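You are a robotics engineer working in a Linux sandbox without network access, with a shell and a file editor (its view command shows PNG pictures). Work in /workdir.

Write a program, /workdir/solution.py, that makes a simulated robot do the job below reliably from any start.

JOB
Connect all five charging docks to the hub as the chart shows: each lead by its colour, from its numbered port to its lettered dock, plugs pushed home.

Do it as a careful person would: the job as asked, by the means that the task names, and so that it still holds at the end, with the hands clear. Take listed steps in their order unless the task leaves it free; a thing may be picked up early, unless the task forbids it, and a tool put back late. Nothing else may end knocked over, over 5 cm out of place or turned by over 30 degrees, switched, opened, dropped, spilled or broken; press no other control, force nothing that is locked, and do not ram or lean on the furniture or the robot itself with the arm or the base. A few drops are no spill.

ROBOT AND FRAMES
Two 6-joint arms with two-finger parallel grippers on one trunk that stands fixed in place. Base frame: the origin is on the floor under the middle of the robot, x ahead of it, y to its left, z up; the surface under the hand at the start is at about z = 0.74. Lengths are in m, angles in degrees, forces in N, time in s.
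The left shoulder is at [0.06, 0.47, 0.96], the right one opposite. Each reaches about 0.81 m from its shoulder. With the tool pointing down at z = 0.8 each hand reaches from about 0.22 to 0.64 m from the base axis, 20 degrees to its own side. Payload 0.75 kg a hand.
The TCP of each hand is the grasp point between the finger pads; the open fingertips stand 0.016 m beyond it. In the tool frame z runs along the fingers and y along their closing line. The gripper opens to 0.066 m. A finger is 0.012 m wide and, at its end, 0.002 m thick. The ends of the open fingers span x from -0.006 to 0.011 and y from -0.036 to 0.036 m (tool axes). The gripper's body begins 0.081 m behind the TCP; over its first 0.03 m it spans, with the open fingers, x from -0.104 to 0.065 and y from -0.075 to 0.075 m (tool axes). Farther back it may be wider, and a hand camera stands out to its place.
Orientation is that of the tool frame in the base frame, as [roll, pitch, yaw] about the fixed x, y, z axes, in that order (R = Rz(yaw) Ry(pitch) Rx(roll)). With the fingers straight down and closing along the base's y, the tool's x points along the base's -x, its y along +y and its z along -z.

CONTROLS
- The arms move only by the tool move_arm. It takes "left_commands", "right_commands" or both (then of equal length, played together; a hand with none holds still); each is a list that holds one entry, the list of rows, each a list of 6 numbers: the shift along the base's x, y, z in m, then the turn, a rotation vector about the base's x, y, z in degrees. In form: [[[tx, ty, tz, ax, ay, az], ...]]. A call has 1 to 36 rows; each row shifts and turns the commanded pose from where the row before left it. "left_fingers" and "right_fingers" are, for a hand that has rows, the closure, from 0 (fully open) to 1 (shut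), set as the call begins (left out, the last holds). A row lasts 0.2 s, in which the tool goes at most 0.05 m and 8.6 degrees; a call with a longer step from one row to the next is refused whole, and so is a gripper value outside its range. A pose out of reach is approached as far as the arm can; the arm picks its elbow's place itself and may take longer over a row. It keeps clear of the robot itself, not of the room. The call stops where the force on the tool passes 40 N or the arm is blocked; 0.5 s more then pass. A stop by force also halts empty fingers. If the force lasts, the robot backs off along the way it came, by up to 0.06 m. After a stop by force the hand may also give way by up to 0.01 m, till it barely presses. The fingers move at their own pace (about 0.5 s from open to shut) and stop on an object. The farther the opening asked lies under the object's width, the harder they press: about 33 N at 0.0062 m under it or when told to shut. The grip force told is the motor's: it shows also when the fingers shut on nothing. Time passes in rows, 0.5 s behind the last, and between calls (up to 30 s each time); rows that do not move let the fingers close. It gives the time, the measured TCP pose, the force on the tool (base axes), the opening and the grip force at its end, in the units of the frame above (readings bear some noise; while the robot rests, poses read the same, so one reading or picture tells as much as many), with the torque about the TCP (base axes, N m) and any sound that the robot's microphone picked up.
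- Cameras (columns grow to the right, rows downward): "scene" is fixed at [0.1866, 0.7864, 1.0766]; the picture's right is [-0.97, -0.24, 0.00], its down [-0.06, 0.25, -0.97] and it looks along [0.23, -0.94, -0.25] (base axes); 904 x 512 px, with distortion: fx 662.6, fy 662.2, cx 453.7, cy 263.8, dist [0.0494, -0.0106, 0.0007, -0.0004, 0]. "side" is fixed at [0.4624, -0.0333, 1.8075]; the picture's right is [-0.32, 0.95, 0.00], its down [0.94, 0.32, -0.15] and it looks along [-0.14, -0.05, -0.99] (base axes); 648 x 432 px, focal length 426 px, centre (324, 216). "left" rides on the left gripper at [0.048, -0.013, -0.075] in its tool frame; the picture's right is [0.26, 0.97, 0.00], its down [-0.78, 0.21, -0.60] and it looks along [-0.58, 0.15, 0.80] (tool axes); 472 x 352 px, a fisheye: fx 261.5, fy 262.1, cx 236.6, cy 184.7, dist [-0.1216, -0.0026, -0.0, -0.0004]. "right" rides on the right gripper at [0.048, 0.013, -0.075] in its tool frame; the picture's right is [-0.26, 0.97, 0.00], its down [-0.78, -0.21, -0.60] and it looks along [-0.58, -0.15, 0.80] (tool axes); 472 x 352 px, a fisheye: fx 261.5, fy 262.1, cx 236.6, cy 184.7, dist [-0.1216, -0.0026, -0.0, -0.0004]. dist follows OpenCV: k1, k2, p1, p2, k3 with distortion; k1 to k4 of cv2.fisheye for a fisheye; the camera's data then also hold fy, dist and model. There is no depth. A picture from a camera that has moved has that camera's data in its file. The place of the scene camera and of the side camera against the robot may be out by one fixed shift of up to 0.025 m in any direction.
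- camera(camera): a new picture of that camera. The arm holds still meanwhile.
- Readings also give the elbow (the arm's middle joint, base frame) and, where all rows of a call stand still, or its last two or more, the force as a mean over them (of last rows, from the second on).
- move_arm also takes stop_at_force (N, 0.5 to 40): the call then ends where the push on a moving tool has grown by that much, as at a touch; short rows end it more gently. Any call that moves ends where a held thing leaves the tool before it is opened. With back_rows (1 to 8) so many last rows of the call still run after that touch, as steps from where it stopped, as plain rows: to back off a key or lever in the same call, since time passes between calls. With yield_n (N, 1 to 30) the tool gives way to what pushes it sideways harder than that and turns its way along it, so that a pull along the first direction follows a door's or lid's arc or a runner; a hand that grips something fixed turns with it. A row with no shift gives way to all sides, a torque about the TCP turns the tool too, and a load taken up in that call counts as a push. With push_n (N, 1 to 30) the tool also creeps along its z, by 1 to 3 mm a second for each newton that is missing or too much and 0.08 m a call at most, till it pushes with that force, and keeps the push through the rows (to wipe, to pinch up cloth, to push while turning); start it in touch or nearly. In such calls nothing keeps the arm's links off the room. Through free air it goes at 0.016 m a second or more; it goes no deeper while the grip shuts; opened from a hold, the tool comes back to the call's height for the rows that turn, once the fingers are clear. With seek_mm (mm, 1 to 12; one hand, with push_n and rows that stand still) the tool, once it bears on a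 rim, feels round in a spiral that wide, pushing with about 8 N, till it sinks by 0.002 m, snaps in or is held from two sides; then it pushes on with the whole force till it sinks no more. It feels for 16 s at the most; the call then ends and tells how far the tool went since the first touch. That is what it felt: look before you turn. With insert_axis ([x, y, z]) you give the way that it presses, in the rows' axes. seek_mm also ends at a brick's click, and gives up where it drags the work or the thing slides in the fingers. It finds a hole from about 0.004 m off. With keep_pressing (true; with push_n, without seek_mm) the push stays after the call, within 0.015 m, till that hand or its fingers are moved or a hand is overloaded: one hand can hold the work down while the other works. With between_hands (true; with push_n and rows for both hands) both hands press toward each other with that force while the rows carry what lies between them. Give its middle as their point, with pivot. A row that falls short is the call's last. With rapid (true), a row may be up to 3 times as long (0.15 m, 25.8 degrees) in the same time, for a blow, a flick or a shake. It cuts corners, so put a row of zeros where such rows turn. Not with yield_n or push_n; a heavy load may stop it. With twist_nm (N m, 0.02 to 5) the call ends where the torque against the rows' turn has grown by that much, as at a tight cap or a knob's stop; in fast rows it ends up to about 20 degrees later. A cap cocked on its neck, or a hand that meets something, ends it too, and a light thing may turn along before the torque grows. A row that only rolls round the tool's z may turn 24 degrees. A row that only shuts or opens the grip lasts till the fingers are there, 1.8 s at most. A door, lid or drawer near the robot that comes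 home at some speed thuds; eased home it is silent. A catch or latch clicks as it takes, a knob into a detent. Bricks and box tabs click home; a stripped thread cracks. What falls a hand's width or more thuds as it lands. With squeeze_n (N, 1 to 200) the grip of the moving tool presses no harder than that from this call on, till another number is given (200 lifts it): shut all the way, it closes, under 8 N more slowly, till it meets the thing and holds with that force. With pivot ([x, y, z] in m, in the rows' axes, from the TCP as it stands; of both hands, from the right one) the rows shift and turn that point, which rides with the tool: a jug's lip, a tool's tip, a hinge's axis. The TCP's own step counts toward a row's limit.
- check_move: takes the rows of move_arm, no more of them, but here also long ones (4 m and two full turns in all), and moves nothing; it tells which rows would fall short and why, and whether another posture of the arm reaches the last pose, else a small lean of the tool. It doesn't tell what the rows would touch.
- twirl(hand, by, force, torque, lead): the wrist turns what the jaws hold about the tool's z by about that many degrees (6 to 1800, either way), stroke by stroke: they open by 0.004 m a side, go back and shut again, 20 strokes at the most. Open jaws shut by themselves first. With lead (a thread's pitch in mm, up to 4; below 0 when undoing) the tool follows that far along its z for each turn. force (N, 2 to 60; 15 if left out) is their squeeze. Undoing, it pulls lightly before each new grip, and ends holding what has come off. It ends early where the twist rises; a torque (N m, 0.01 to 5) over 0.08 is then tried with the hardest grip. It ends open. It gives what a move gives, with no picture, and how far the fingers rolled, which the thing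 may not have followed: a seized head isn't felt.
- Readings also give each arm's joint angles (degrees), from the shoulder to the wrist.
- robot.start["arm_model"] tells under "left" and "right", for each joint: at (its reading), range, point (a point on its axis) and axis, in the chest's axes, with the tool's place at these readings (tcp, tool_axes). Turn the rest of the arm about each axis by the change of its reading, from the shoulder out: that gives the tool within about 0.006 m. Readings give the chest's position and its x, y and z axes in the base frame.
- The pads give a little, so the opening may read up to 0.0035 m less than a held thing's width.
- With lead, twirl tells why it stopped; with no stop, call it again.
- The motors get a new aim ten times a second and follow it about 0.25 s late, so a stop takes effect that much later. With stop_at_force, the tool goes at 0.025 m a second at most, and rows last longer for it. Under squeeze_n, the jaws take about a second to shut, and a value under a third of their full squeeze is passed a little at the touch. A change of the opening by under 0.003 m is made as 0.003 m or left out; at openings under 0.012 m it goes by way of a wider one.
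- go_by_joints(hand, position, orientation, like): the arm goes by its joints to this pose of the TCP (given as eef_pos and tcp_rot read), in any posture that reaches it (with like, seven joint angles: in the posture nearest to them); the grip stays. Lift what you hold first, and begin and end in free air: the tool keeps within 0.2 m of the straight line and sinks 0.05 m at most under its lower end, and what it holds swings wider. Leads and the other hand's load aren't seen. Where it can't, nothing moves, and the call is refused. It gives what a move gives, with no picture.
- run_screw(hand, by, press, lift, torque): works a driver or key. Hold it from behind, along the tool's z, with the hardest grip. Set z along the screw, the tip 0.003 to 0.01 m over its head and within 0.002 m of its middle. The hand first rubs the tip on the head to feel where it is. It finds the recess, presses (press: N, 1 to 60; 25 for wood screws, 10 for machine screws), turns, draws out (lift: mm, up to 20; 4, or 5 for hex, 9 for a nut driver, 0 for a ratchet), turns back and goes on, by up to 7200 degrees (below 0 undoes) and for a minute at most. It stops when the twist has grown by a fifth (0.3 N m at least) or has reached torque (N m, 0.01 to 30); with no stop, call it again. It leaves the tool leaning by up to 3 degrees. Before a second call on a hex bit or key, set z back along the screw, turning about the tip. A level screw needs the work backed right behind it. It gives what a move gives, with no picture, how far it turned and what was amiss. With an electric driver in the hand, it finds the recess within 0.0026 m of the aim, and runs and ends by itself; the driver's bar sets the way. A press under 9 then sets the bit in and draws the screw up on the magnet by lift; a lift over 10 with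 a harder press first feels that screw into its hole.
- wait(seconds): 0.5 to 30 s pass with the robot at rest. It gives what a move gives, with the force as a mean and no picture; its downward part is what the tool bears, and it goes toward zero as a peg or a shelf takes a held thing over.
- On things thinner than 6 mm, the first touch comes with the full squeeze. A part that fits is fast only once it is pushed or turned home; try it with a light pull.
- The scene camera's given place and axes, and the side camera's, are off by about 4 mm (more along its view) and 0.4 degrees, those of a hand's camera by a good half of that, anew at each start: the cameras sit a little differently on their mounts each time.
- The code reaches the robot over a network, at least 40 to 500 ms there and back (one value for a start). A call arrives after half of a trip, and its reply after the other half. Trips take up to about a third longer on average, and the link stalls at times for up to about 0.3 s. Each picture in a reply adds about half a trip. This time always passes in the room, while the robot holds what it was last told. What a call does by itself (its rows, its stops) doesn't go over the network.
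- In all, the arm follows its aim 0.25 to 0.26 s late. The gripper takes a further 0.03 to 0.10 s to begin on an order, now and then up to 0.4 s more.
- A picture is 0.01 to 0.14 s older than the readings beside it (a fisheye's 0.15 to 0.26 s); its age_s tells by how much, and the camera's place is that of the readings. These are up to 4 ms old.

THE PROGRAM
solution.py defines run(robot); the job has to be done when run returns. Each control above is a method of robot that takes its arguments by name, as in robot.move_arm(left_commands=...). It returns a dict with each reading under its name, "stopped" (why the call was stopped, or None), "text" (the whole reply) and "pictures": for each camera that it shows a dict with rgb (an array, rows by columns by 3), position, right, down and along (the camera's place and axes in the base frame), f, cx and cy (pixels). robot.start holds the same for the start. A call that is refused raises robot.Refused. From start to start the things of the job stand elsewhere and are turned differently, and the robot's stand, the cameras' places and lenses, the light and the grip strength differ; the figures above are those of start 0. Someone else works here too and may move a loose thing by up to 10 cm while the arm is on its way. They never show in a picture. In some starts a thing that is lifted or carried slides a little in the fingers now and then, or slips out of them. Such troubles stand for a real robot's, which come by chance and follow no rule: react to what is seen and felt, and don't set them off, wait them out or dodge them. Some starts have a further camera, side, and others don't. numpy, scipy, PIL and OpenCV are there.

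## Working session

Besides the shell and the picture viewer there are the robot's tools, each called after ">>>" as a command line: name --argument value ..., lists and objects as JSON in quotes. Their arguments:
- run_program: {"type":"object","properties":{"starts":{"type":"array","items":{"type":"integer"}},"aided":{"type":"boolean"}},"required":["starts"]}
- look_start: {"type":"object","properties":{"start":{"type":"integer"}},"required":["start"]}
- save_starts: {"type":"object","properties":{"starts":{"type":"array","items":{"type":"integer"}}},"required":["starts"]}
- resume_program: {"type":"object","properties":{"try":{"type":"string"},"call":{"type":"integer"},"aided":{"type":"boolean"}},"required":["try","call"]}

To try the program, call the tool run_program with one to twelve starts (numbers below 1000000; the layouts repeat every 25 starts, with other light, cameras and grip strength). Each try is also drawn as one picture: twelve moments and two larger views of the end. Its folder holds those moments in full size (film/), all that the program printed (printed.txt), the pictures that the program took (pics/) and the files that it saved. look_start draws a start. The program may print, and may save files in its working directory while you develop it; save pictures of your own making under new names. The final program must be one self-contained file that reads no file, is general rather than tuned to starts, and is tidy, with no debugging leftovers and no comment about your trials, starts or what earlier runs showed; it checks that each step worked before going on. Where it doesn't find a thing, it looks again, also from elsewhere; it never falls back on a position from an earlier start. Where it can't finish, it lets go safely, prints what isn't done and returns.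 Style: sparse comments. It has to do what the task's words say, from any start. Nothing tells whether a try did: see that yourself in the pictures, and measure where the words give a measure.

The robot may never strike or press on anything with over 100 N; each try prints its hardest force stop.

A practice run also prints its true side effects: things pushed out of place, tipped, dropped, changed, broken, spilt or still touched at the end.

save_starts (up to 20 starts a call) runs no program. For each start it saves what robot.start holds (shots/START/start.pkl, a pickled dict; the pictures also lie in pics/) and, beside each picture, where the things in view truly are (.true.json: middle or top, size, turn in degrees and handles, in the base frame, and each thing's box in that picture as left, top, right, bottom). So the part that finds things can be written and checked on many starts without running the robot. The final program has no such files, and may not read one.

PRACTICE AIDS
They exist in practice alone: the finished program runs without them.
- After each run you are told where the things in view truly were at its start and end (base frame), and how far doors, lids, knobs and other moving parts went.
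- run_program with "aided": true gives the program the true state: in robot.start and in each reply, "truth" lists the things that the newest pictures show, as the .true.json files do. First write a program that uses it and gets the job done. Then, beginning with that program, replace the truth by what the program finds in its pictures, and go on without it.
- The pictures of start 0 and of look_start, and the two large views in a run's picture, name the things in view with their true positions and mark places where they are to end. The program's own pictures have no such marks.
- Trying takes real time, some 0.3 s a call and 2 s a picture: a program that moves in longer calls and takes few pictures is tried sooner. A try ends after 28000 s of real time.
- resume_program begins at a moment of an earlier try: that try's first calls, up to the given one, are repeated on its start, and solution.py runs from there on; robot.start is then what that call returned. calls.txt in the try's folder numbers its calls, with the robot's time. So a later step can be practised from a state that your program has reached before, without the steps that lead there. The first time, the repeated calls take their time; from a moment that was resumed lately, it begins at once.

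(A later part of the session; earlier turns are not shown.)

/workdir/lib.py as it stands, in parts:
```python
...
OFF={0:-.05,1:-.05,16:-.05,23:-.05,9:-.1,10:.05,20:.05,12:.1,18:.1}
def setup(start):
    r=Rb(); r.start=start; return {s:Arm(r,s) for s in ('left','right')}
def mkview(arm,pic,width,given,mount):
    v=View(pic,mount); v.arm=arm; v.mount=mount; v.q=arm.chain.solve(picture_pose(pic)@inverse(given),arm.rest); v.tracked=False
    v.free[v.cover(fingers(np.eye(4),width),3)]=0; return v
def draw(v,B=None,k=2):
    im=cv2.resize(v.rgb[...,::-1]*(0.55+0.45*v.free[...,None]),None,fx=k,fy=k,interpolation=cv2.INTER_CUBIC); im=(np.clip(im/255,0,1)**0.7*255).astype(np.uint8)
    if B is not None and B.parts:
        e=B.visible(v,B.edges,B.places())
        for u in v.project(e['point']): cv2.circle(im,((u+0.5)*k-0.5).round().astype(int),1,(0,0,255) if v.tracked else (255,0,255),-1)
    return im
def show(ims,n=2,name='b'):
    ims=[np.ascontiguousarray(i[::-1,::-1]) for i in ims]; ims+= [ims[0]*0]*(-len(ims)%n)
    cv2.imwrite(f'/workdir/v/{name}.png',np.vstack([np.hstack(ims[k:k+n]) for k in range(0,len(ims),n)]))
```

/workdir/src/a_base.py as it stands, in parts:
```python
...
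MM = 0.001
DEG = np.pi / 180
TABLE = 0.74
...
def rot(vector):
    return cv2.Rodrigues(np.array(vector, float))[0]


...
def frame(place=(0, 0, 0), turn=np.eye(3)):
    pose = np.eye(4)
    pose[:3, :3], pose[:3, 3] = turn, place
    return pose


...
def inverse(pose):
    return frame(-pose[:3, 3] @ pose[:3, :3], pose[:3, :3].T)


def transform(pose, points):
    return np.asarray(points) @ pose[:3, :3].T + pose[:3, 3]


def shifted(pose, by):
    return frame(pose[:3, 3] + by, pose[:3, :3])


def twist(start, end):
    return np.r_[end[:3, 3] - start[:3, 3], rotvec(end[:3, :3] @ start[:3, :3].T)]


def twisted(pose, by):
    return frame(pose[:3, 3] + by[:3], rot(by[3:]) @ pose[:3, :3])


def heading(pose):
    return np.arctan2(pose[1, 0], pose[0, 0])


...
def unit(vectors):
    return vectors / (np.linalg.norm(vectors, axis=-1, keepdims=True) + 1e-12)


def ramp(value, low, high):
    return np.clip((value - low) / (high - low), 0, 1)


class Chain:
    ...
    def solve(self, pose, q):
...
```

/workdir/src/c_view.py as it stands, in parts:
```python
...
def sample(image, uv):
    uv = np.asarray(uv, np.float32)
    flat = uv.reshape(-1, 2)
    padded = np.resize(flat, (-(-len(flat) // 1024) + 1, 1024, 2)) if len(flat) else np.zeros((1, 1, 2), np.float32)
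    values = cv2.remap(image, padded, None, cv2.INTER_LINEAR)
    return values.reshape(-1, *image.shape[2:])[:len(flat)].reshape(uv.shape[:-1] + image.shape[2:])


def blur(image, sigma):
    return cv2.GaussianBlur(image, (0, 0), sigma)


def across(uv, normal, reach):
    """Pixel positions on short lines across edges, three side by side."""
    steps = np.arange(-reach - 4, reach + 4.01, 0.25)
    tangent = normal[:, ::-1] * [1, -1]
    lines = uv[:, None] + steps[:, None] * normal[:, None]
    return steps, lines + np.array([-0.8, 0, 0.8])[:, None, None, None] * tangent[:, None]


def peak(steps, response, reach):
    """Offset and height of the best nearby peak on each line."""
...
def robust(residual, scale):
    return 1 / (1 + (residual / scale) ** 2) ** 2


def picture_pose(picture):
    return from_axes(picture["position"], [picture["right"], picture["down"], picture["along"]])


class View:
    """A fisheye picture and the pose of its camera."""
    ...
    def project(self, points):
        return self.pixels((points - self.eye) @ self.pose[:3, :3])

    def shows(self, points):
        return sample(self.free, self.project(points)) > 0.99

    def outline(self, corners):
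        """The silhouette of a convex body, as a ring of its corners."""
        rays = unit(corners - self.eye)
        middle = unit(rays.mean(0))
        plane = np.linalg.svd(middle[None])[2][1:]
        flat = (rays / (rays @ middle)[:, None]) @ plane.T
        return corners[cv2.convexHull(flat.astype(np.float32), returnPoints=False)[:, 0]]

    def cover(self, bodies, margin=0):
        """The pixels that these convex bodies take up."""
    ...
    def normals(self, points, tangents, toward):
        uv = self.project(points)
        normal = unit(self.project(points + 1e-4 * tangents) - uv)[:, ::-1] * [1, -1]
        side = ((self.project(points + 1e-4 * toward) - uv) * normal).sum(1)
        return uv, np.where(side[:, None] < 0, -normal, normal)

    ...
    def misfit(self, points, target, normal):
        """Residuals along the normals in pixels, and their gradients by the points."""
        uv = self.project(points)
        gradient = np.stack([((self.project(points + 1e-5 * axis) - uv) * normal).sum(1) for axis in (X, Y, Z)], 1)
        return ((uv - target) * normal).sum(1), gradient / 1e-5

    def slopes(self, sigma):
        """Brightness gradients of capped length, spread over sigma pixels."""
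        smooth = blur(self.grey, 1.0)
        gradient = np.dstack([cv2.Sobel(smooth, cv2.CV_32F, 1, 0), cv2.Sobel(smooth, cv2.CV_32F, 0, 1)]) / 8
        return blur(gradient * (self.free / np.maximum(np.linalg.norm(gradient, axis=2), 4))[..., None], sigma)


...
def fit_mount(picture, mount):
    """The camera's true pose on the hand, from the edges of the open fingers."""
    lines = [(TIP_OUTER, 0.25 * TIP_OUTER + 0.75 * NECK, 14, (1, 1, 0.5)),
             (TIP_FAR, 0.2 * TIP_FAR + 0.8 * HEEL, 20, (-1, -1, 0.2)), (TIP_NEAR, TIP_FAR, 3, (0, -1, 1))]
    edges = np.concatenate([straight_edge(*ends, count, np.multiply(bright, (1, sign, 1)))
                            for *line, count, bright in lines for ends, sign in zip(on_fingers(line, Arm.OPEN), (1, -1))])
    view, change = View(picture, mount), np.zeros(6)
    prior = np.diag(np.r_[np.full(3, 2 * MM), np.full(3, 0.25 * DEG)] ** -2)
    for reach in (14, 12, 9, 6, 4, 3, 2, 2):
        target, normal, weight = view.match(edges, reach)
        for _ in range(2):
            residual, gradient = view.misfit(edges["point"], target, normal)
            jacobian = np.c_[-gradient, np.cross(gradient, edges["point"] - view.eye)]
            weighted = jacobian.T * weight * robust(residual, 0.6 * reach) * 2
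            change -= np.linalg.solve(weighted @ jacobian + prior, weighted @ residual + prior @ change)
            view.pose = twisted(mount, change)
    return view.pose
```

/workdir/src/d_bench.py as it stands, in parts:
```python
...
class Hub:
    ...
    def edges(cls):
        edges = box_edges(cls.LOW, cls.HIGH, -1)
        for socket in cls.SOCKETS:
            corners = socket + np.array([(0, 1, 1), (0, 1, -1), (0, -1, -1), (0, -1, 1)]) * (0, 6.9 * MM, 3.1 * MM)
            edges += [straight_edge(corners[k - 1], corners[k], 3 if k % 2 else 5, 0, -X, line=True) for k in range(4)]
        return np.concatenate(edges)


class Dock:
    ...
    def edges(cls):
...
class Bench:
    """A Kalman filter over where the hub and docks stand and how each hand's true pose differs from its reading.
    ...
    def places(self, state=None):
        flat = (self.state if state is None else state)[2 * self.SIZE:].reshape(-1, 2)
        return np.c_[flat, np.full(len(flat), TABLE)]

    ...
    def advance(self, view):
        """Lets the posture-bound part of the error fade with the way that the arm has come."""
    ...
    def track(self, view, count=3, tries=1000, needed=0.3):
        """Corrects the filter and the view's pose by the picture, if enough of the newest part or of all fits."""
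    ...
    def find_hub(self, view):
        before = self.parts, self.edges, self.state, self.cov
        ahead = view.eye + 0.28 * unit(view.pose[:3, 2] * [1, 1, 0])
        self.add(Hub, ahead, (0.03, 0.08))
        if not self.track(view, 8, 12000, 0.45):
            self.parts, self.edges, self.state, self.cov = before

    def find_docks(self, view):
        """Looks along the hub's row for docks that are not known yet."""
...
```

View /workdir/v/b.png

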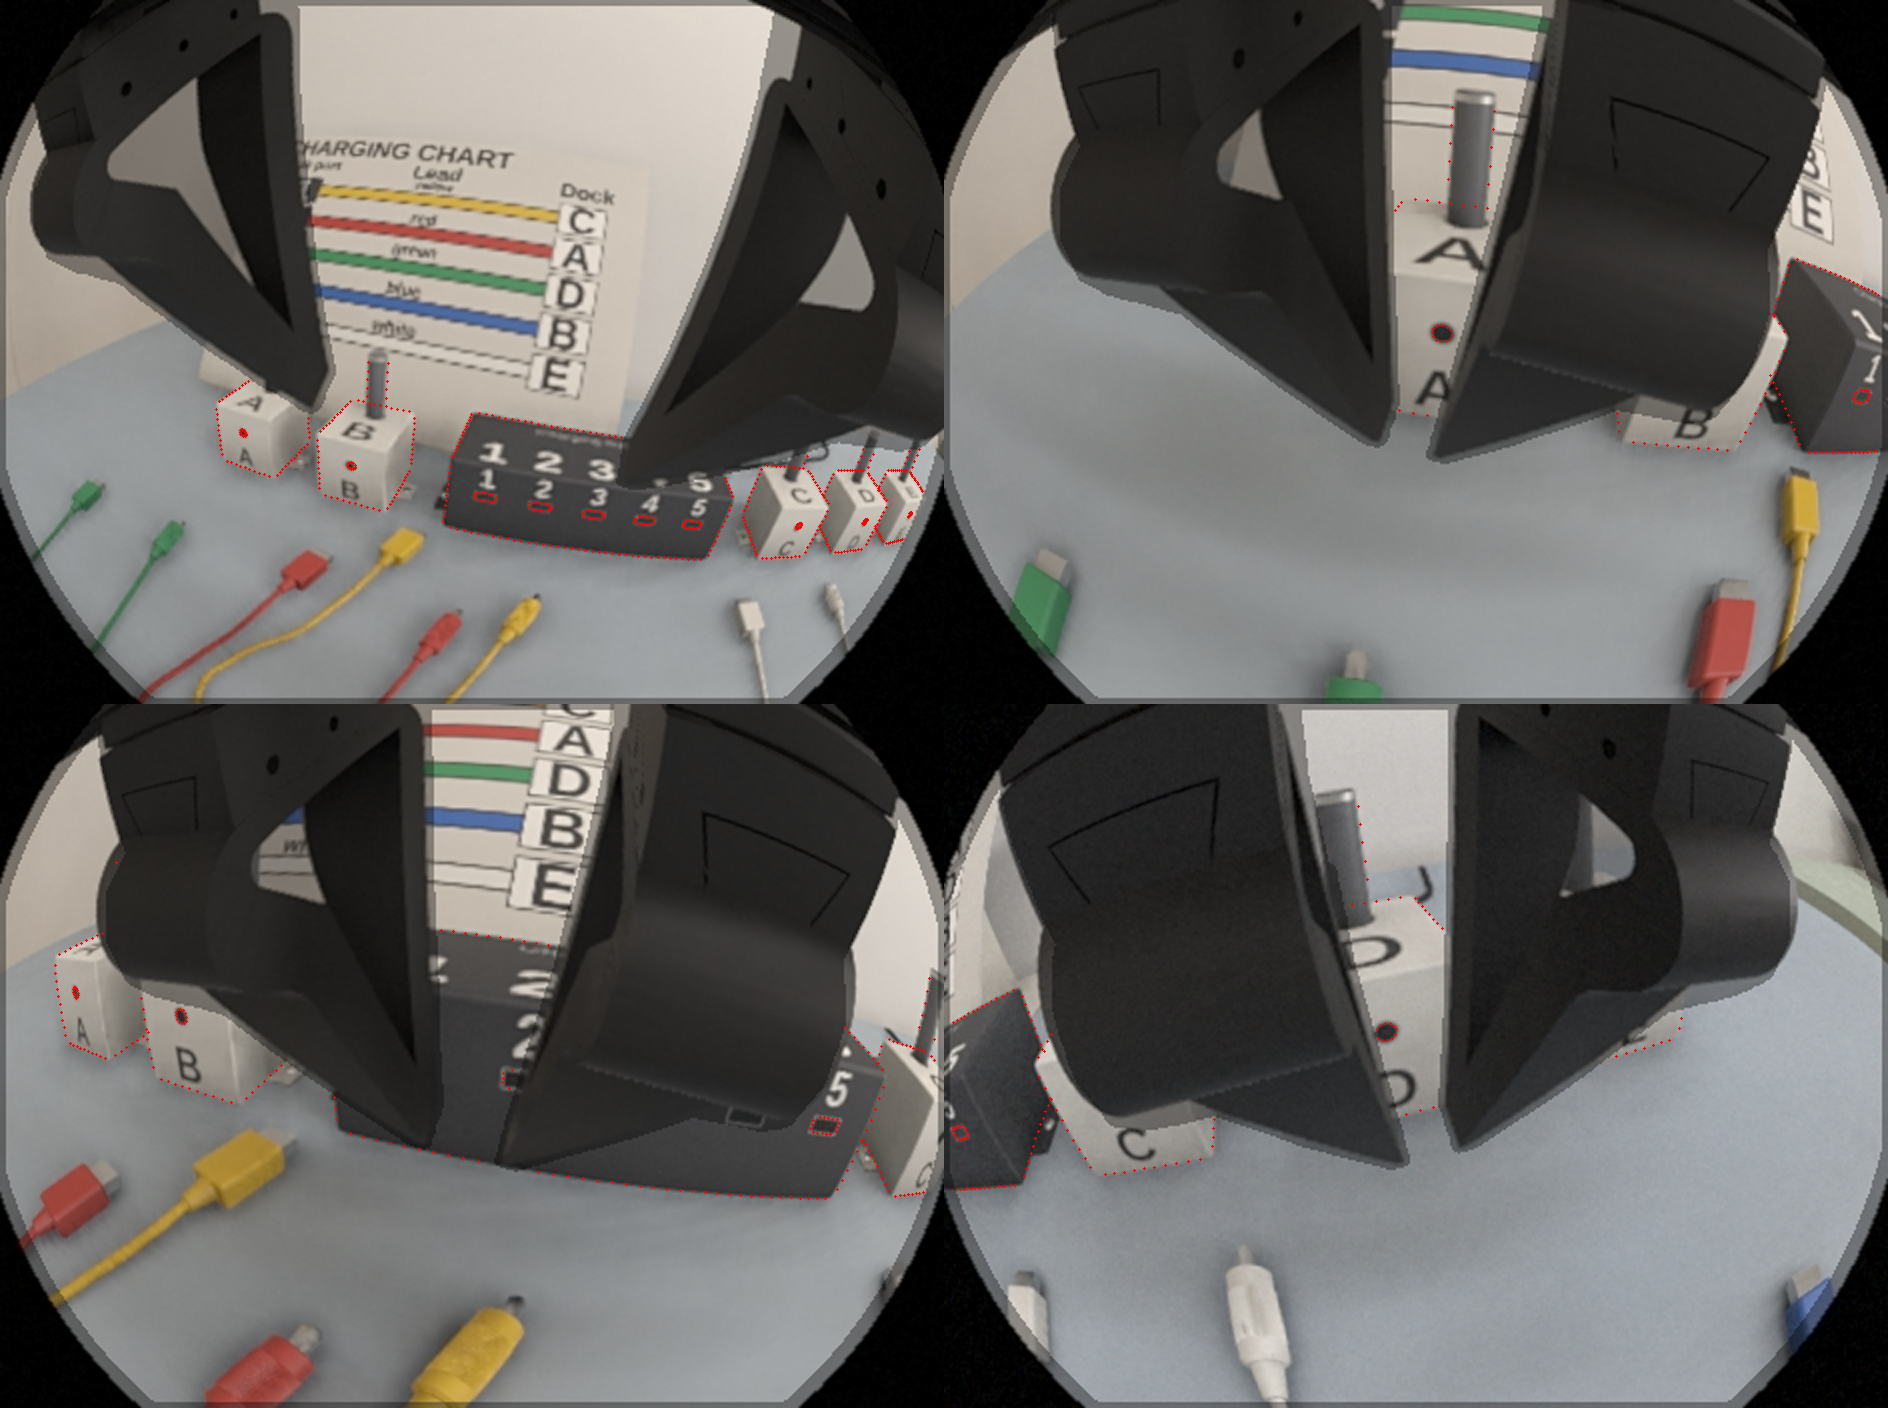

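```bash
cd /workdir; python3 - <<'E'
import re
s=open('src/c_view.py').read()
s=s.replace('''    prior = np.diag(np.r_[np.full(3, 2 * MM), np.full(3, 0.25 * DEG)] ** -2)
    for reach in (14, 12, 9, 6, 4, 3, 2, 2):
''','''    shifts = np.mgrid[-11:12, -11:12, -10:11:2].reshape(3, -1).T * MM
    normal = view.normals(edges["point"], edges["tangent"], edges["bright"])[1]
    scores = (sample(view.slopes(2), view.project(edges["point"] - shifts[:, None])) * normal).sum((1, 2))
    change[:3] = shifts[scores.argmax()]
    view.pose = twisted(mount, change)
    prior = np.diag(np.r_[np.full(3, 4 * MM), np.full(3, 0.25 * DEG)] ** -2)
    for reach in (6, 4, 3, 2, 2):
''')
open('src/c_view.py','w').write(s)
E
cat > t3.py <<'E'
exec(open('lib.py').read())
out={}
for s in (3,9,12,17,20,7):
    D=pickle.load(open(f'runs/011_start{s}/log.pkl','rb')); A=setup(D['start']); B=Bench(list(A.values())); L=D['log']
    G={h:inverse(a.pose)@picture_pose(D['start']['pictures'][h]) for h,a in A.items()}
    M={l['side']:fit_mount(l['pic'],G[l['side']]) for l in L[:2]}
    print(s,[twist(G[h],M[h])[:3]*1000 for h in A],[M[h][:3,3]*1000 for h in A]); V=[]
    for i in list(range(2,18))+[0,1]:
        l=L[i]; a=A[l['side']]; v=mkview(a,l['pic'],l['width'],G[a.side],M[a.side]); B.advance(v)
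        if not B.parts: B.find_hub(v)
        else: B.track(v,tries=4000 if i==10 else 1000)
        if v.tracked and len(B.parts)<6: B.find_docks(v)
        off=B.places()[0]-[0.5255,-0.005+OFF.get(s,0),TABLE]
        V.append(dict(i=i,pic=l['pic'],pose=v.pose,free=v.free.astype(np.uint8),truth=l['truth'],off=off,places=B.places(),tracked=v.tracked))
    out[s]=V
pickle.dump(out,open('views011.pkl','wb'))
np.set_printoptions(precision=2)
for s,V in out.items():
  for side in (V[:8],V[8:16]):
    st={}
    for d in side:
        v=View(d['pic'],d['pose']); v.free=d['free'].astype(np.float32); g=np.mgrid[0.25:0.5:0.01,-0.45:0.45:0.01,TABLE:TABLE+.1].reshape(3,-1).T; g=g[v.shows(g)]
        if len(g)<50: continue
        px=sample(v.rgb,v.project(g)); tb=np.median(px,0); st.setdefault('tb',[]).append(tb); lp=np.log(px/tb+1e-3); st.setdefault('tw',[]).append(np.percentile(lp[:,0]-lp[:,2],[10,85]))
        for t in d['truth']:
            if 'plug' in t['name']:
                p=np.array([t['centre']])+d['off']+[0,0,0.003]
                if v.shows(p)[0]:
                    c=np.log(sample(blur(v.rgb,1),v.project(p))[0]/tb); st.setdefault(t['name'].split()[0],[]).append([c[0]-c[1],c[2]-c[1],c[1]])
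    print(s,' '.join(f'{k[0]}{np.median(x,0).round(0 if k=="tb" else 2)}' for k,x in sorted(st.items())))
E
python3 t3.py
```

```text
3 [array([-2.6,  2. ,  3.6]), array([ 3.1, -0.6, -2.3])] [array([ 44.1, -10.8, -72.6]), array([ 50.6,  13.2, -77.4])]
9 [array([ 0.1, -2. ,  0.5]), array([-7.5, -1.8,  2.3])] [array([ 47.2, -14.3, -75.2]), array([ 41.1,  11.7, -72.2])]
12 [array([-0.4,  0.5,  4.3]), array([-0.1,  0.2, -2.7])] [array([ 47.4, -12.8, -71.6]), array([ 47.2,  12.9, -77.5])]
17 [array([ 0.9,  0.2, -2.4]), array([-1.7,  0.3, -0.2])] [array([ 48.1, -12.1, -78. ]), array([ 46.2,  13.2, -75.5])]
20 [array([-2.7,  0.5,  3.2]), array([-4.3, -1.8,  4.5])] [array([ 44.7, -11.7, -72.9]), array([ 44.2,  11.4, -70.7])]
7 [array([ 2.7,  2.5, -2. ]), array([ 1.3, -2.8,  1.5])] [array([ 49.8, -10.8, -78. ]), array([ 48.5,  10.4, -73.8])]
3 b[-0.32  0.46 -0.34] g[-0.8  -0.55 -0.26] r[ 1.22 -0.16 -1.1 ] t[138. 138. 135.] t[-0.05  0.01] w[ 0.05 -0.08  0.22] y[ 0.31 -1.47  0.1 ]
3 b[-0.46  0.55 -0.56] g[-0.64 -0.43 -0.22] r[ 1.2  -0.18 -1.06] t[152. 153. 148.] t[-0.05  0.01] w[ 0.07 -0.09  0.33] y[ 0.3  -1.41  0.03]
9 g[-0.72 -0.57 -0.28] r[ 1.22 -0.2  -1.04] t[ 99. 103. 104.] t[-0.02  0.01] w[ 0.1  -0.1   0.34] y[ 0.32 -1.1   0.09]
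9 b[-0.38  0.54 -0.55] g[-0.8  -0.53 -0.33] r[ 1.17 -0.15 -1.11] t[113. 114. 115.] t[-0.03  0.01] w[ 0.09 -0.1   0.32] y[ 0.32 -1.37  0.03]
12 g[-0.68 -0.48 -0.25] r[ 1.12 -0.15 -1.1 ] t[141. 155. 160.] t[-0.02  0.  ] w[ 0.09 -0.09  0.36] y[ 0.31 -1.3   0.03]
12 b[-0.42  0.55 -0.8 ] r[ 1.17 -0.17 -1.31] t[147. 156. 156.] t[-0.01  0.01] w[ 0.08 -0.1   0.21] y[ 0.3  -1.45 -0.06]
17 g[-0.74 -0.55 -0.29] r[ 1.17 -0.18 -1.03] t[113. 116. 117.] t[-0.02  0.01] w[ 0.08 -0.09  0.41] y[ 0.31 -1.35  0.07]
17 b[-0.39  0.53 -0.63] r[ 1.13 -0.18 -1.  ] t[125. 131. 136.] t[-0.02  0.02] w[ 0.09 -0.11  0.29] y[ 0.31 -1.18  0.02]
20 g[-0.69 -0.53 -0.27] r[ 1.17 -0.19 -1.1 ] t[110. 113. 113.] t[-0.02  0.01] w[ 0.1  -0.1   0.45] y[ 0.32 -1.35  0.08]
20 b[-0.41  0.55 -0.66] r[ 1.26 -0.15 -1.31] t[101. 109. 116.] t[-0.02  0.05] w[ 0.09 -0.11  0.35] y[ 0.35 -1.48 -0.03]
7 g[-0.71 -0.5  -0.22] r[ 1.15 -0.15 -0.94] t[142. 153. 162.] t[-0.02  0.01] w[ 0.08 -0.09  0.4 ] y[ 0.31 -1.29  0.07]
7 b[-0.35  0.52 -0.55] g[-0.67 -0.47 -0.17] r[ 1.22 -0.15 -1.02] t[132. 142. 149.] t[-0.02  0.02] w[ 0.09 -0.1   0.33] y[ 0.31 -1.4   0.08]
```

```bash
cd /workdir; cat > src/e_plugs.py <<'E'


# ---------------------------------------------------------------- plugs

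# Tints as log(red / green), log(blue / green), against the table's.
TINTS = {"red": (1.18, -0.17), "yellow": (0.31, -1.35), "green": (-0.72, -0.52), "blue": (-0.39, 0.53),
         "white": (0.09, -0.1)}


def turned(*rings):
    """A body of revolution about x, from (x, radius) in mm."""
    angles = np.arange(20) * 18 * DEG
    return np.array([(x, r * np.cos(a), r * np.sin(a)) for x, r in rings for a in angles]) * MM


class Shape:
    """A plug, from the middle of its grip; its tip points along x."""

    def __init__(self, grip, tip, width, height):
        self.grip, self.tip, self.width, self.lift = grip, X * tip * MM, width * MM, height * MM / 2
        self.bodies = [grip, turned((-14, 4.5), (-24, 3.2))]
        self.stub = turned((-24, 2), (-36, 2))

    def lying(self, x, y, yaw):
        return frame((x, y, TABLE + self.lift), rot(yaw * Z))


ROUNDING = 1.5 * unit(np.array([step for step in np.ndindex(3, 3, 3) if step != (1, 1, 1)]) - 1.0)
SHAPES = {"flat": Shape((box((-12.5, -7, -3.5), (12.5, 7, 3.5))[:, None] + ROUNDING).reshape(-1, 3) * MM, 23, 17, 10),
          "round": Shape(turned((-14, 5.2), (-13, 5.7), (-8, 6), (8, 6), (13, 5.7), (14, 5.2)), 24, 12, 12)}


def tint(rgb, neutral):
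    level = np.log((rgb + 5) / (neutral + 5))
    return level[..., ::2] - level[..., 1:2]


def likeness(rgb, neutral, colour):
    """How surely, from 0 to 1, pixels have a lead's colour."""
    shade, wanted = tint(rgb, neutral), np.array(TINTS[colour], np.float32)
    share, size = shade @ wanted / (wanted @ wanted), np.linalg.norm(shade, axis=-1)
    lit = ramp(rgb.max(-1) / neutral.max(), 0.2, 0.32)
    if colour == "white":
        return ramp(share, 0.2, 0.55) * ramp(size, 0.42, 0.3) * ramp(rgb[..., 1] / neutral[1], 0.33, 0.45)
    return ramp(share, 0.22, 0.5) * ramp(share * np.linalg.norm(wanted) / (size + 1e-6), 0.82, 0.92) * lit


class Sighting:
    def __init__(self, colour, kind, pose, score):
        self.colour, self.kind, self.pose, self.score = colour, kind, pose, score


class Plan:
    """A view redrawn from above at the height of lying plugs, a millimetre to a pixel."""
    CORNER = np.array([0.17, -0.62, TABLE + 5.5 * MM])
    GRID = np.moveaxis(np.mgrid[:430, :1240, :1][..., 0], 0, -1) * MM + CORNER

    def __init__(self, view, bench):
        self.view = view
        uv = view.project(self.GRID)
        rgb = sample(view.rgb, uv)
        distance = np.linalg.norm(self.GRID - view.eye, axis=-1)
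        self.detail = (view.eye[2] - TABLE) ** 0.5 / distance ** 1.5
        open_view = view.free * ~view.cover(bench.bodies(), 1)
        self.valid = (sample(open_view, uv) > 0.99) & (self.detail > 1.3) & (view.eye[2] - TABLE > 0.22 * distance)
        bare = rgb[self.valid & (self.GRID[..., 0] > 0.24) & (self.GRID[..., 0] < 0.52) & (np.abs(self.GRID[..., 1]) < 0.42)]
        self.neutral = np.median(bare[::7], axis=0) if len(bare) > 1500 else None
        self.colours = {colour: np.zeros(self.valid.shape, np.float32) for colour in TINTS}
        if self.neutral is None:
            self.valid[:] = False
            return
        for colour, layer in self.colours.items():
            layer[self.valid] = likeness(rgb[self.valid], self.neutral, colour)
        level = np.where(self.valid, rgb[..., 0], self.neutral[0]).astype(np.uint8)
        self.colours["white"] *= ramp(level / (cv2.medianBlur(level, 55) + 1.0), 0.88, 1.08).astype(np.float32)

    @classmethod
    def cells(cls, points):
        return (np.asarray(points)[..., 1::-1] - cls.CORNER[1::-1]) / MM

    def stencil(self, shape, pose, half):
        """Weights for a plug at this pose: plus where it shows, minus in a band round it."""
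        inside = np.zeros((2 * half + 1,) * 2, np.uint8)
        for body in shape.bodies + [shape.stub]:
            rays = transform(pose, body) - self.view.eye
            hits = self.view.eye + rays * (self.CORNER[2] - self.view.eye[2]) / rays[:, 2:]
            corners = 8 * (self.cells(hits) - self.cells(pose[:3, 3]) + half)
            cv2.fillConvexPoly(inside, cv2.convexHull(corners.astype(np.int32)), 1, shift=3)
        inside = cv2.erode(cv2.resize(inside, None, fx=2, fy=2), np.ones((3, 3)))[::2, ::2]
        band = cv2.dilate(inside, cv2.getStructuringElement(cv2.MORPH_ELLIPSE, (7, 7))) - inside
        return (inside - 0.8 * band).astype(np.float32)

    def plugs(self, colour):
        """The plugs of a colour that lie in sight, surest first."""
        half, slack = 42, 9
        evidence = np.pad((2 * self.colours[colour] - 1) * self.valid, half + slack)
        thickness, found = blur(self.colours[colour], 4), []
        for _ in range(5):
            row, column = np.unravel_index(thickness.argmax(), thickness.shape)
            if thickness[row, column] < 0.6:
                break
            cv2.circle(thickness, (int(column), int(row)), 19, 0, -1)
            window = evidence[row:, column:][:2 * (half + slack) + 1, :2 * (half + slack) + 1]

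            def trial(kind, yaw):
                pose = SHAPES[kind].lying(*self.GRID[row, column, :2], yaw)
                stencil = self.stencil(SHAPES[kind], pose, half)
                scores = cv2.matchTemplate(window, stencil, cv2.TM_CCORR) / np.abs(stencil).sum()
                step = np.array(np.unravel_index(scores.argmax(), scores.shape)) - slack
                return Sighting(colour, kind, shifted(pose, np.r_[step, 0] * MM), scores.max())

            rough = [max((trial(kind, yaw) for yaw in np.arange(0, 360, 15) * DEG), key=lambda s: s.score) for kind in SHAPES]
            best = max((trial(s.kind, heading(s.pose) + turn * DEG) for s in rough for turn in (-8, -4, 0, 4, 8)),
                       key=lambda s: s.score)
            if best.score > 0.5 and all(np.linalg.norm(twist(best.pose, s.pose)[:3]) > 12 * MM for s in found):
                found.append(best)
        return sorted(found, key=lambda s: -s.score)


def contour(view, shape, pose):
    """Points on the plug's silhouette, with their tangents and outward directions."""
    bodies, pieces = [transform(pose, body) for body in shape.bodies + [shape.stub]], []
    for index, body in enumerate(bodies[:-1]):
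        ring = view.outline(body)
        ring = np.vstack([ring, ring[:1]])
        way = np.r_[0, np.cumsum(np.linalg.norm(np.diff(view.project(ring), axis=0), axis=1))]
        marks = np.linspace(0, way[-1], int(np.clip(way[-1] / 3, 12, 60)), endpoint=False)
        points, ahead = (np.stack([np.interp(marks + k, way, ring[:, axis], period=way[-1]) for axis in range(3)], 1)
                         for k in (0, 0.5))
        clear = view.free * ~view.cover(bodies[:index] + bodies[index + 1:], 2)
        sight = unit(points - view.eye)
        outward = sight - unit(body.mean(0) - view.eye)
        pieces.append(np.stack([points, unit(ahead - points), outward])[:, sample(clear, view.project(points)) > 0.99])
    return np.concatenate(pieces, 1)


def fit_plug(view, neutral, colour, kind, expected, spread, start=None):
    """Fits a plug's pose to its silhouette; spread is the doubt along and about its own axes.

    Gives the pose and the share of the silhouette that fits.
    """
    pose, prior, share = expected if start is None else start, np.diag(np.asarray(spread) ** -2.0), 0
    soft = 16 * np.sqrt(view.rgb)
    for reach in (7, 5, 3, 2, 2):
        points, tangents, outward = contour(view, SHAPES[kind], pose)
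        if len(points) < 12:
            return expected, 0
        uv, normal = view.normals(points, tangents, outward)
        steps, lines = across(uv, normal, reach)
        profile = sample(soft, lines).mean(0)
        own = likeness((profile / 16) ** 2, neutral, colour)
        beyond = 1 - np.roll(own, -9, 1)
        if colour == "white":
            beyond = np.maximum(beyond, 0.7 * ramp(np.roll(profile, 9, 1) / (np.roll(profile, -9, 1) + 1), 1.05, 1.2)[..., 0])
        change = 4 * np.linalg.norm(gaussian_filter1d(profile, 2.5, axis=1, order=1), axis=2)
        offset, height = peak(steps, change * gaussian_filter1d(np.roll(own, 9, 1) * beyond, 3), reach)
        target, local = uv + offset[:, None] * normal, transform(inverse(pose), points)
        for _ in range(3):
            residual, gradient = view.misfit(transform(pose, local), target, normal)
            gradient = gradient @ pose[:3, :3]
            jacobian = np.c_[gradient, np.cross(local, gradient)]
            weight = np.minimum(height / 5, 1) ** 2 * robust(residual, 0.7 * reach)
            away = twist(np.eye(4), inverse(expected) @ pose)
            step = -np.linalg.solve((jacobian.T * weight) @ jacobian + prior, jacobian.T @ (weight * residual) + prior @ away)
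            pose = pose @ twisted(np.eye(4), step)
        share = weight.mean()
    return pose, share
E
cat > t4.py <<'E'
exec(open('lib.py').read())
out=pickle.load(open('views011.pkl','rb')); res=[]; miss=[]; T=0; N=0
class FB:
    def __init__(s,pl): s.pl=pl
    def bodies(s): return [b+p for part,p in zip([Hub]+[Dock]*5,s.pl) for b in part.BODIES]
for s,V in out.items():
    for d in V:
        v=View(d['pic'],d['pose']); v.free=d['free'].astype(np.float32); t=time.time(); P=Plan(v,FB(d['places']))
        tr=[(t_['name'].split()[:2],np.array(t_['centre'])+d['off'],t_['yaw']+90) for t_ in V[0]['truth']+V[8]['truth']+V[2]['truth']+V[10]['truth']+d['truth'] if 'plug' in t_['name']]; tr={tuple(k):(c,y) for k,c,y in tr}
        got=set()
        for col in TINTS:
            for g in P.plugs(col):
                pose,share=fit_plug(v,P.neutral,col,g.kind,g.pose,[3*MM,3*MM,0.3*MM,0.5*DEG,0.5*DEG,6*DEG])
                k=min([k for k in tr if k[0]==col],key=lambda k:np.linalg.norm(tr[k][0]-pose[:3,3])); c,y=tr[k]; e=(pose[:3,3]-c)@pose[:3,:3]*1000; ey=(heading(pose)/DEG-y+180)%360-180
                det=sample(P.detail.astype(np.float32),Plan.cells(pose[None,:3,3]))[0]
                if k[1]!=g.kind or np.abs(e).max()>8 or abs(ey)>10: print('BAD',s,d['i'],col,g.kind,k[1],pose[:2,3]*1000,e,round(ey),'%.2f %.2f det %.1f'%(g.score,share,det))
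                else: res.append((e[0],e[1],ey,g.score,share,det,col=='white',g.kind=='flat')); got.add(k)
        T+=time.time()-t; N+=1
        for k,(c,y) in tr.items():
            if k not in got and sample(cv2.erode(P.valid.astype(np.float32),np.ones((41,41))),Plan.cells(c[None]))[0]>0.9: miss.append((s,d['i'],k,round(float(sample(P.detail.astype(np.float32),Plan.cells(c[None]))[0]),1)))
r=np.array(res); np.set_printoptions(precision=2); print(T/N,miss)
for name,m in (('near',r[:,5]>4),('far',r[:,5]<=4),('white',r[:,6]>0),('flat',r[:,7]>0),('round',r[:,7]==0)): print(name,m.sum(),r[m].mean(0)[:5],r[m].std(0)[:5],r[m].min(0)[3:5])
E
python3 t4.py
```

```text
BAD 3 2 white round flat [ 457. -169.] [ 2.7 -5.1  1. ] -7 0.60 0.00 det 2.2
BAD 3 4 green round round [481.  295.9] [ 7.5 -0.2  0. ] -179 0.66 0.73 det 2.6
BAD 3 6 green round round [483.4 295. ] [ 3.7 -0.1  0. ] -179 0.71 0.65 det 4.4
BAD 3 10 white round flat [ 450.6 -170.5] [-0.5 -2.7  1. ] -1 0.63 0.83 det 2.7
BAD 9 10 white round flat [ 433. -249.] [ 2.1 -5.8  1. ] -6 0.69 0.00 det 2.3
BAD 9 16 yellow round flat [ 448.9 -104.1] [ 9.4 -4.9  1. ] -177 0.51 0.35 det 6.6
BAD 9 0 red flat flat [463. -66.] [-1.6  1.   0. ] -10 0.58 0.00 det 1.3
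BAD 9 1 white round flat [ 422. -243.] [-9.7  1.6  1. ] 5 0.52 0.00 det 2.6
BAD 12 2 red round round [366.6 121.1] [ 8.4  0.8 -0. ] -179 0.64 0.60 det 3.5
BAD 12 2 yellow round round [471. 115.] [4.5 0.1 0. ] 179 0.69 0.00 det 2.6
BAD 12 2 green round flat [450. 440.] [-1.6 -3.8  1. ] -7 0.59 0.00 det 1.3
BAD 12 2 white flat flat [545. -66.] [85.1 -4.9  0. ] 2 0.63 0.00 det 2.0
BAD 12 2 white flat flat [556. 301.] [305.6 175.6   0. ] 62 0.63 0.00 det 1.5
BAD 12 2 white flat flat [540. 349.] [355.7 173.    0. ] 70 0.63 0.00 det 1.4
BAD 12 2 white flat flat [548. 359.] [386.8 126.4   0. ] 77 0.61 0.00 det 1.4
BAD 12 4 white round flat [469. -43.] [ 0.8 -2.2  1. ] -2 0.63 0.00 det 1.9
BAD 12 9 yellow round round [477.9 113.9] [1.5 0.  0. ] -180 0.73 0.74 det 4.2
BAD 12 9 white round flat [466.9 -39.6] [-1.8  1.4  1. ] 0 0.59 0.55 det 4.1
BAD 12 0 white round flat [467. -44.] [ 0.9 -1.9  1. ] 2 0.57 0.00 det 1.4
BAD 12 1 white flat round [ 245.2 -611.7] [192.5 484.9  -1. ] -163 0.63 0.57 det 2.3
BAD 12 1 white flat round [ 185. -610.] [-255.6 -482.1   -1. ] 17 0.60 0.00 det 2.2
BAD 17 2 white round flat [ 452. -121.] [ 2.  -2.4  1. ] -3 0.69 0.00 det 2.3
BAD 17 4 green round round [403.1 253.7] [ 8.3 -1.3 -0. ] -177 0.66 0.64 det 3.3
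BAD 17 4 white round flat [ 452. -123.] [ 1.6 -3.9  1. ] -3 0.62 0.00 det 1.6
BAD 17 4 white round flat [479. 605.] [ 159.8 -706.8    1. ] 162 0.51 0.00 det 1.3
BAD 17 7 white round flat [526. 593.] [  10.6 -717.1    1. ] 170 0.61 0.00 det 1.4
BAD 17 7 white round flat [538. 592.] [  98.5 -710.8    1. ] 162 0.52 0.00 det 1.4
BAD 17 8 yellow round round [443.4  33. ] [-0.4 -0.1  0.1] 179 0.59 0.60 det 8.5
BAD 17 10 red round round [407.  75.] [11.9  1.8  0. ] 172 0.57 0.00 det 3.0
BAD 17 16 white round flat [ 448.1 -124.4] [-1.1 -2.6  0.9] 1 0.68 0.63 det 5.3
BAD 17 17 white round flat [ 447.3 -122.9] [-1.9 -1.   1. ] 1 0.69 0.43 det 4.8
BAD 20 16 white round flat [ 480.8 -181. ] [ 1.6 -2.4  0.9] -5 0.64 0.38 det 3.6
BAD 20 0 yellow round flat [425.  13.] [0.5 2.1 1. ] 3 0.56 0.00 det 1.6
BAD 7 2 red round flat [434. 141.] [11.2  4.   1. ] 173 0.53 0.00 det 2.9
BAD 7 4 red round round [442.  55.] [13.8 -0.8  0. ] 179 0.54 0.00 det 2.5
BAD 7 4 white round flat [441. -64.] [ 3.1 -3.2  1. ] -6 0.67 0.00 det 1.9
BAD 7 4 white round flat [483. 605.] [  82.7 -662.2    1. ] 163 0.54 0.00 det 1.3
BAD 7 7 white round flat [520. 591.] [ -83.4 -653.3    1. ] 174 0.65 0.00 det 1.4
BAD 7 7 white round flat [544. 590.] [-110.8  651.7    1. ] -25 0.52 0.00 det 1.4
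BAD 7 12 white round round [ 534. -239.] [-96.1  81.5   0. ] 170 0.58 0.00 det 2.2
BAD 7 14 white flat round [ 538.9 -236.3] [  52. -116.   -1.] 18 0.67 0.47 det 2.7
BAD 7 14 white flat round [ 576.2 -227.9] [133. -75.  -1.] -6 0.65 0.15 det 2.3
BAD 7 14 white flat round [ 555.5 -230.9] [  60.6 -122.7   -1. ] 22 0.60 0.28 det 2.5
BAD 7 0 white flat flat [449.2 610.5] [ -22.1 -672.3   -0. ] 175 0.53 0.52 det 2.0
BAD 7 0 white round flat [411.   2.] [ 39.8 -55.6   1. ] 159 0.52 0.00 det 1.6
0.530883601418248 [(3, 2, ('white', 'flat'), 2.2), (3, 2, ('white', 'round'), 1.7), (3, 4, ('green', 'round'), 2.5), (3, 5, ('yellow', 'round'), 1.5), (3, 10, ('white', 'flat'), 2.7), (3, 10, ('white', 'round'), 2.1), (3, 0, ('yellow', 'round'), 1.5), (9, 10, ('white', 'flat'), 2.4), (9, 10, ('white', 'round'), 1.9), (12, 2, ('red', 'round'), 3.5), (12, 2, ('yellow', 'round'), 2.6), (12, 2, ('white', 'flat'), 2.6), (12, 2, ('white', 'round'), 2.4), (12, 4, ('white', 'flat'), 1.9), (12, 9, ('yellow', 'round'), 4.2), (12, 0, ('white', 'flat'), 1.4), (17, 2, ('white', 'flat'), 2.4), (17, 2, ('white', 'round'), 1.9), (17, 4, ('green', 'round'), 3.2), (17, 16, ('white', 'flat'), 5.4), (17, 17, ('white', 'flat'), 4.7), (20, 16, ('white', 'flat'), 3.7), (20, 0, ('yellow', 'flat'), 1.6), (7, 4, ('white', 'flat'), 1.9), (7, 0, ('yellow', 'round'), 1.5)]
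near 92 [-0.14 -0.1  -0.29  0.78  0.78] [1.   0.98 0.99 0.11 0.1 ] [0.5 0.5]
far 277 [-0.48 -0.25 -0.18  0.78  0.51] [1.04 1.31 1.88 0.09 0.44] [0.5 0. ]
white 64 [ 0.37 -0.78 -0.07  0.74  0.59] [1.08 0.92 1.85 0.09 0.39] [0.52 0.  ]
flat 190 [-0.52 -0.11 -0.17  0.8   0.67] [1.02 1.13 1.87 0.09 0.34] [0.5 0. ]
round 179 [-0.26 -0.32 -0.25  0.76  0.48] [1.04 1.34 1.5  0.1  0.44] [0.5 0. ]
```

```bash
cd /workdir; cat > t5.py <<'E'
exec(open('lib.py').read())
out=pickle.load(open('views011.pkl','rb')); ims=[]
class FB:
    def __init__(s,pl): s.pl=pl
    def bodies(s): return [b+p for part,p in zip([Hub]+[Dock]*5,s.pl) for b in part.BODIES]
for s,i,col,xy in [(3,4,'green',(475,295)),(3,6,'green',(480,295)),(12,9,'yellow',(475,114)),(17,8,'yellow',(443,33)),(3,10,'white',(450,-170)),(17,16,'white',(448,-124)),(12,9,'white',(466,-40)),(20,16,'white',(480,-181)),(12,2,'white',(545,-66)),(7,14,'white',(550,-230))]:
    d=[d for d in out[s] if d['i']==i][0]; v=View(d['pic'],d['pose']); v.free=d['free'].astype(np.float32); P=Plan(v,FB(d['places']))
    c,r=Plan.cells(np.array(xy+(0,))*MM).astype(int); sl=np.s_[r-50:r+35,c-40:c+40]
    a=sample(v.rgb,v.project(Plan.GRID[sl]))[...,::-1]; b=np.dstack([P.colours[col][sl]*255,P.colours[col][sl]*255,P.valid[sl]*100+P.colours[col][sl]*155])
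    ims.append(cv2.resize(np.hstack([a,b]).astype(np.uint8),None,fx=3,fy=3,interpolation=cv2.INTER_NEAREST))
show(ims,4)
E
python3 t5.py
```

```text
(no output)
```

View /workdir/v/b.png

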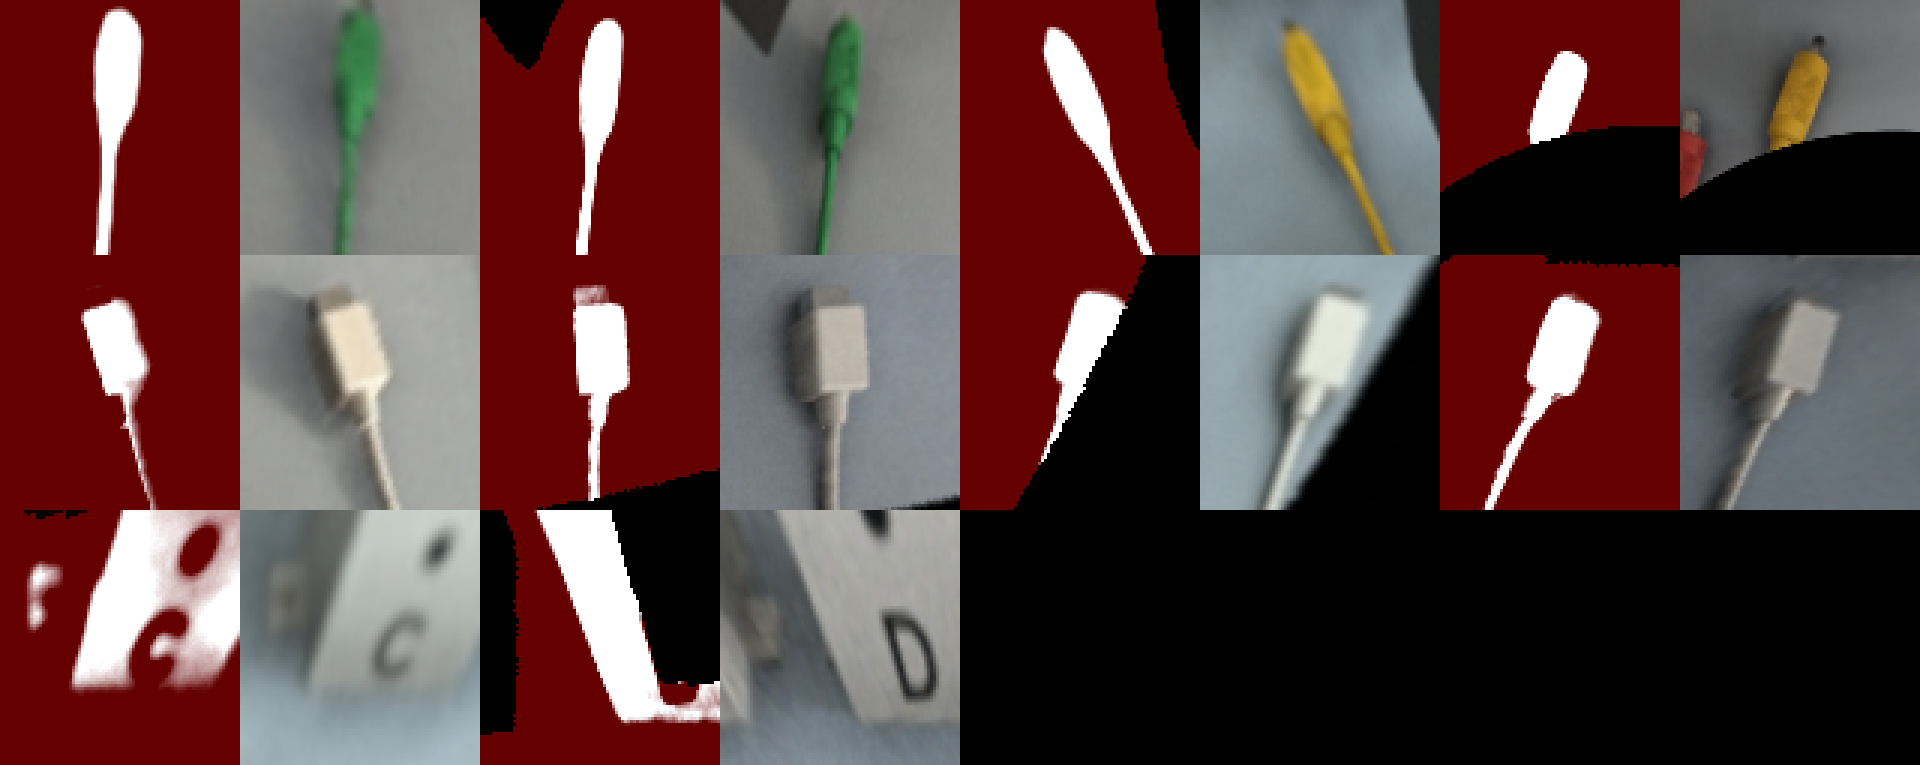

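```bash
cd /workdir; python3 - <<'E'
exec(open('lib.py').read())
out=pickle.load(open('views011.pkl','rb')); ims=[]
for s,i in [(7,14),(7,12),(9,6),(12,2)]:
    d=[d for d in out[s] if d['i']==i][0]; v=View(d['pic'],d['pose']); v.free=d['free'].astype(np.float32); v.tracked=d['tracked']
    B=Bench([]); B.state=np.zeros(36); 
    for part,p in zip([Hub]+[Dock]*5,d['places']): B.add(part,p,(1,1))
    print(d['places'][:,1]*1000); ims.append(draw(v,B,1.5))
show(ims,2)
E
```

```text
[   1.1  165.8  255.8 -169.  -274.3 -347.9]
[   2.   166.7  256.7 -168.1 -273.  -346.6]
[-103.8   61.5  151.8 -287.5]
[  94.8 -173.4 -263.9]
```

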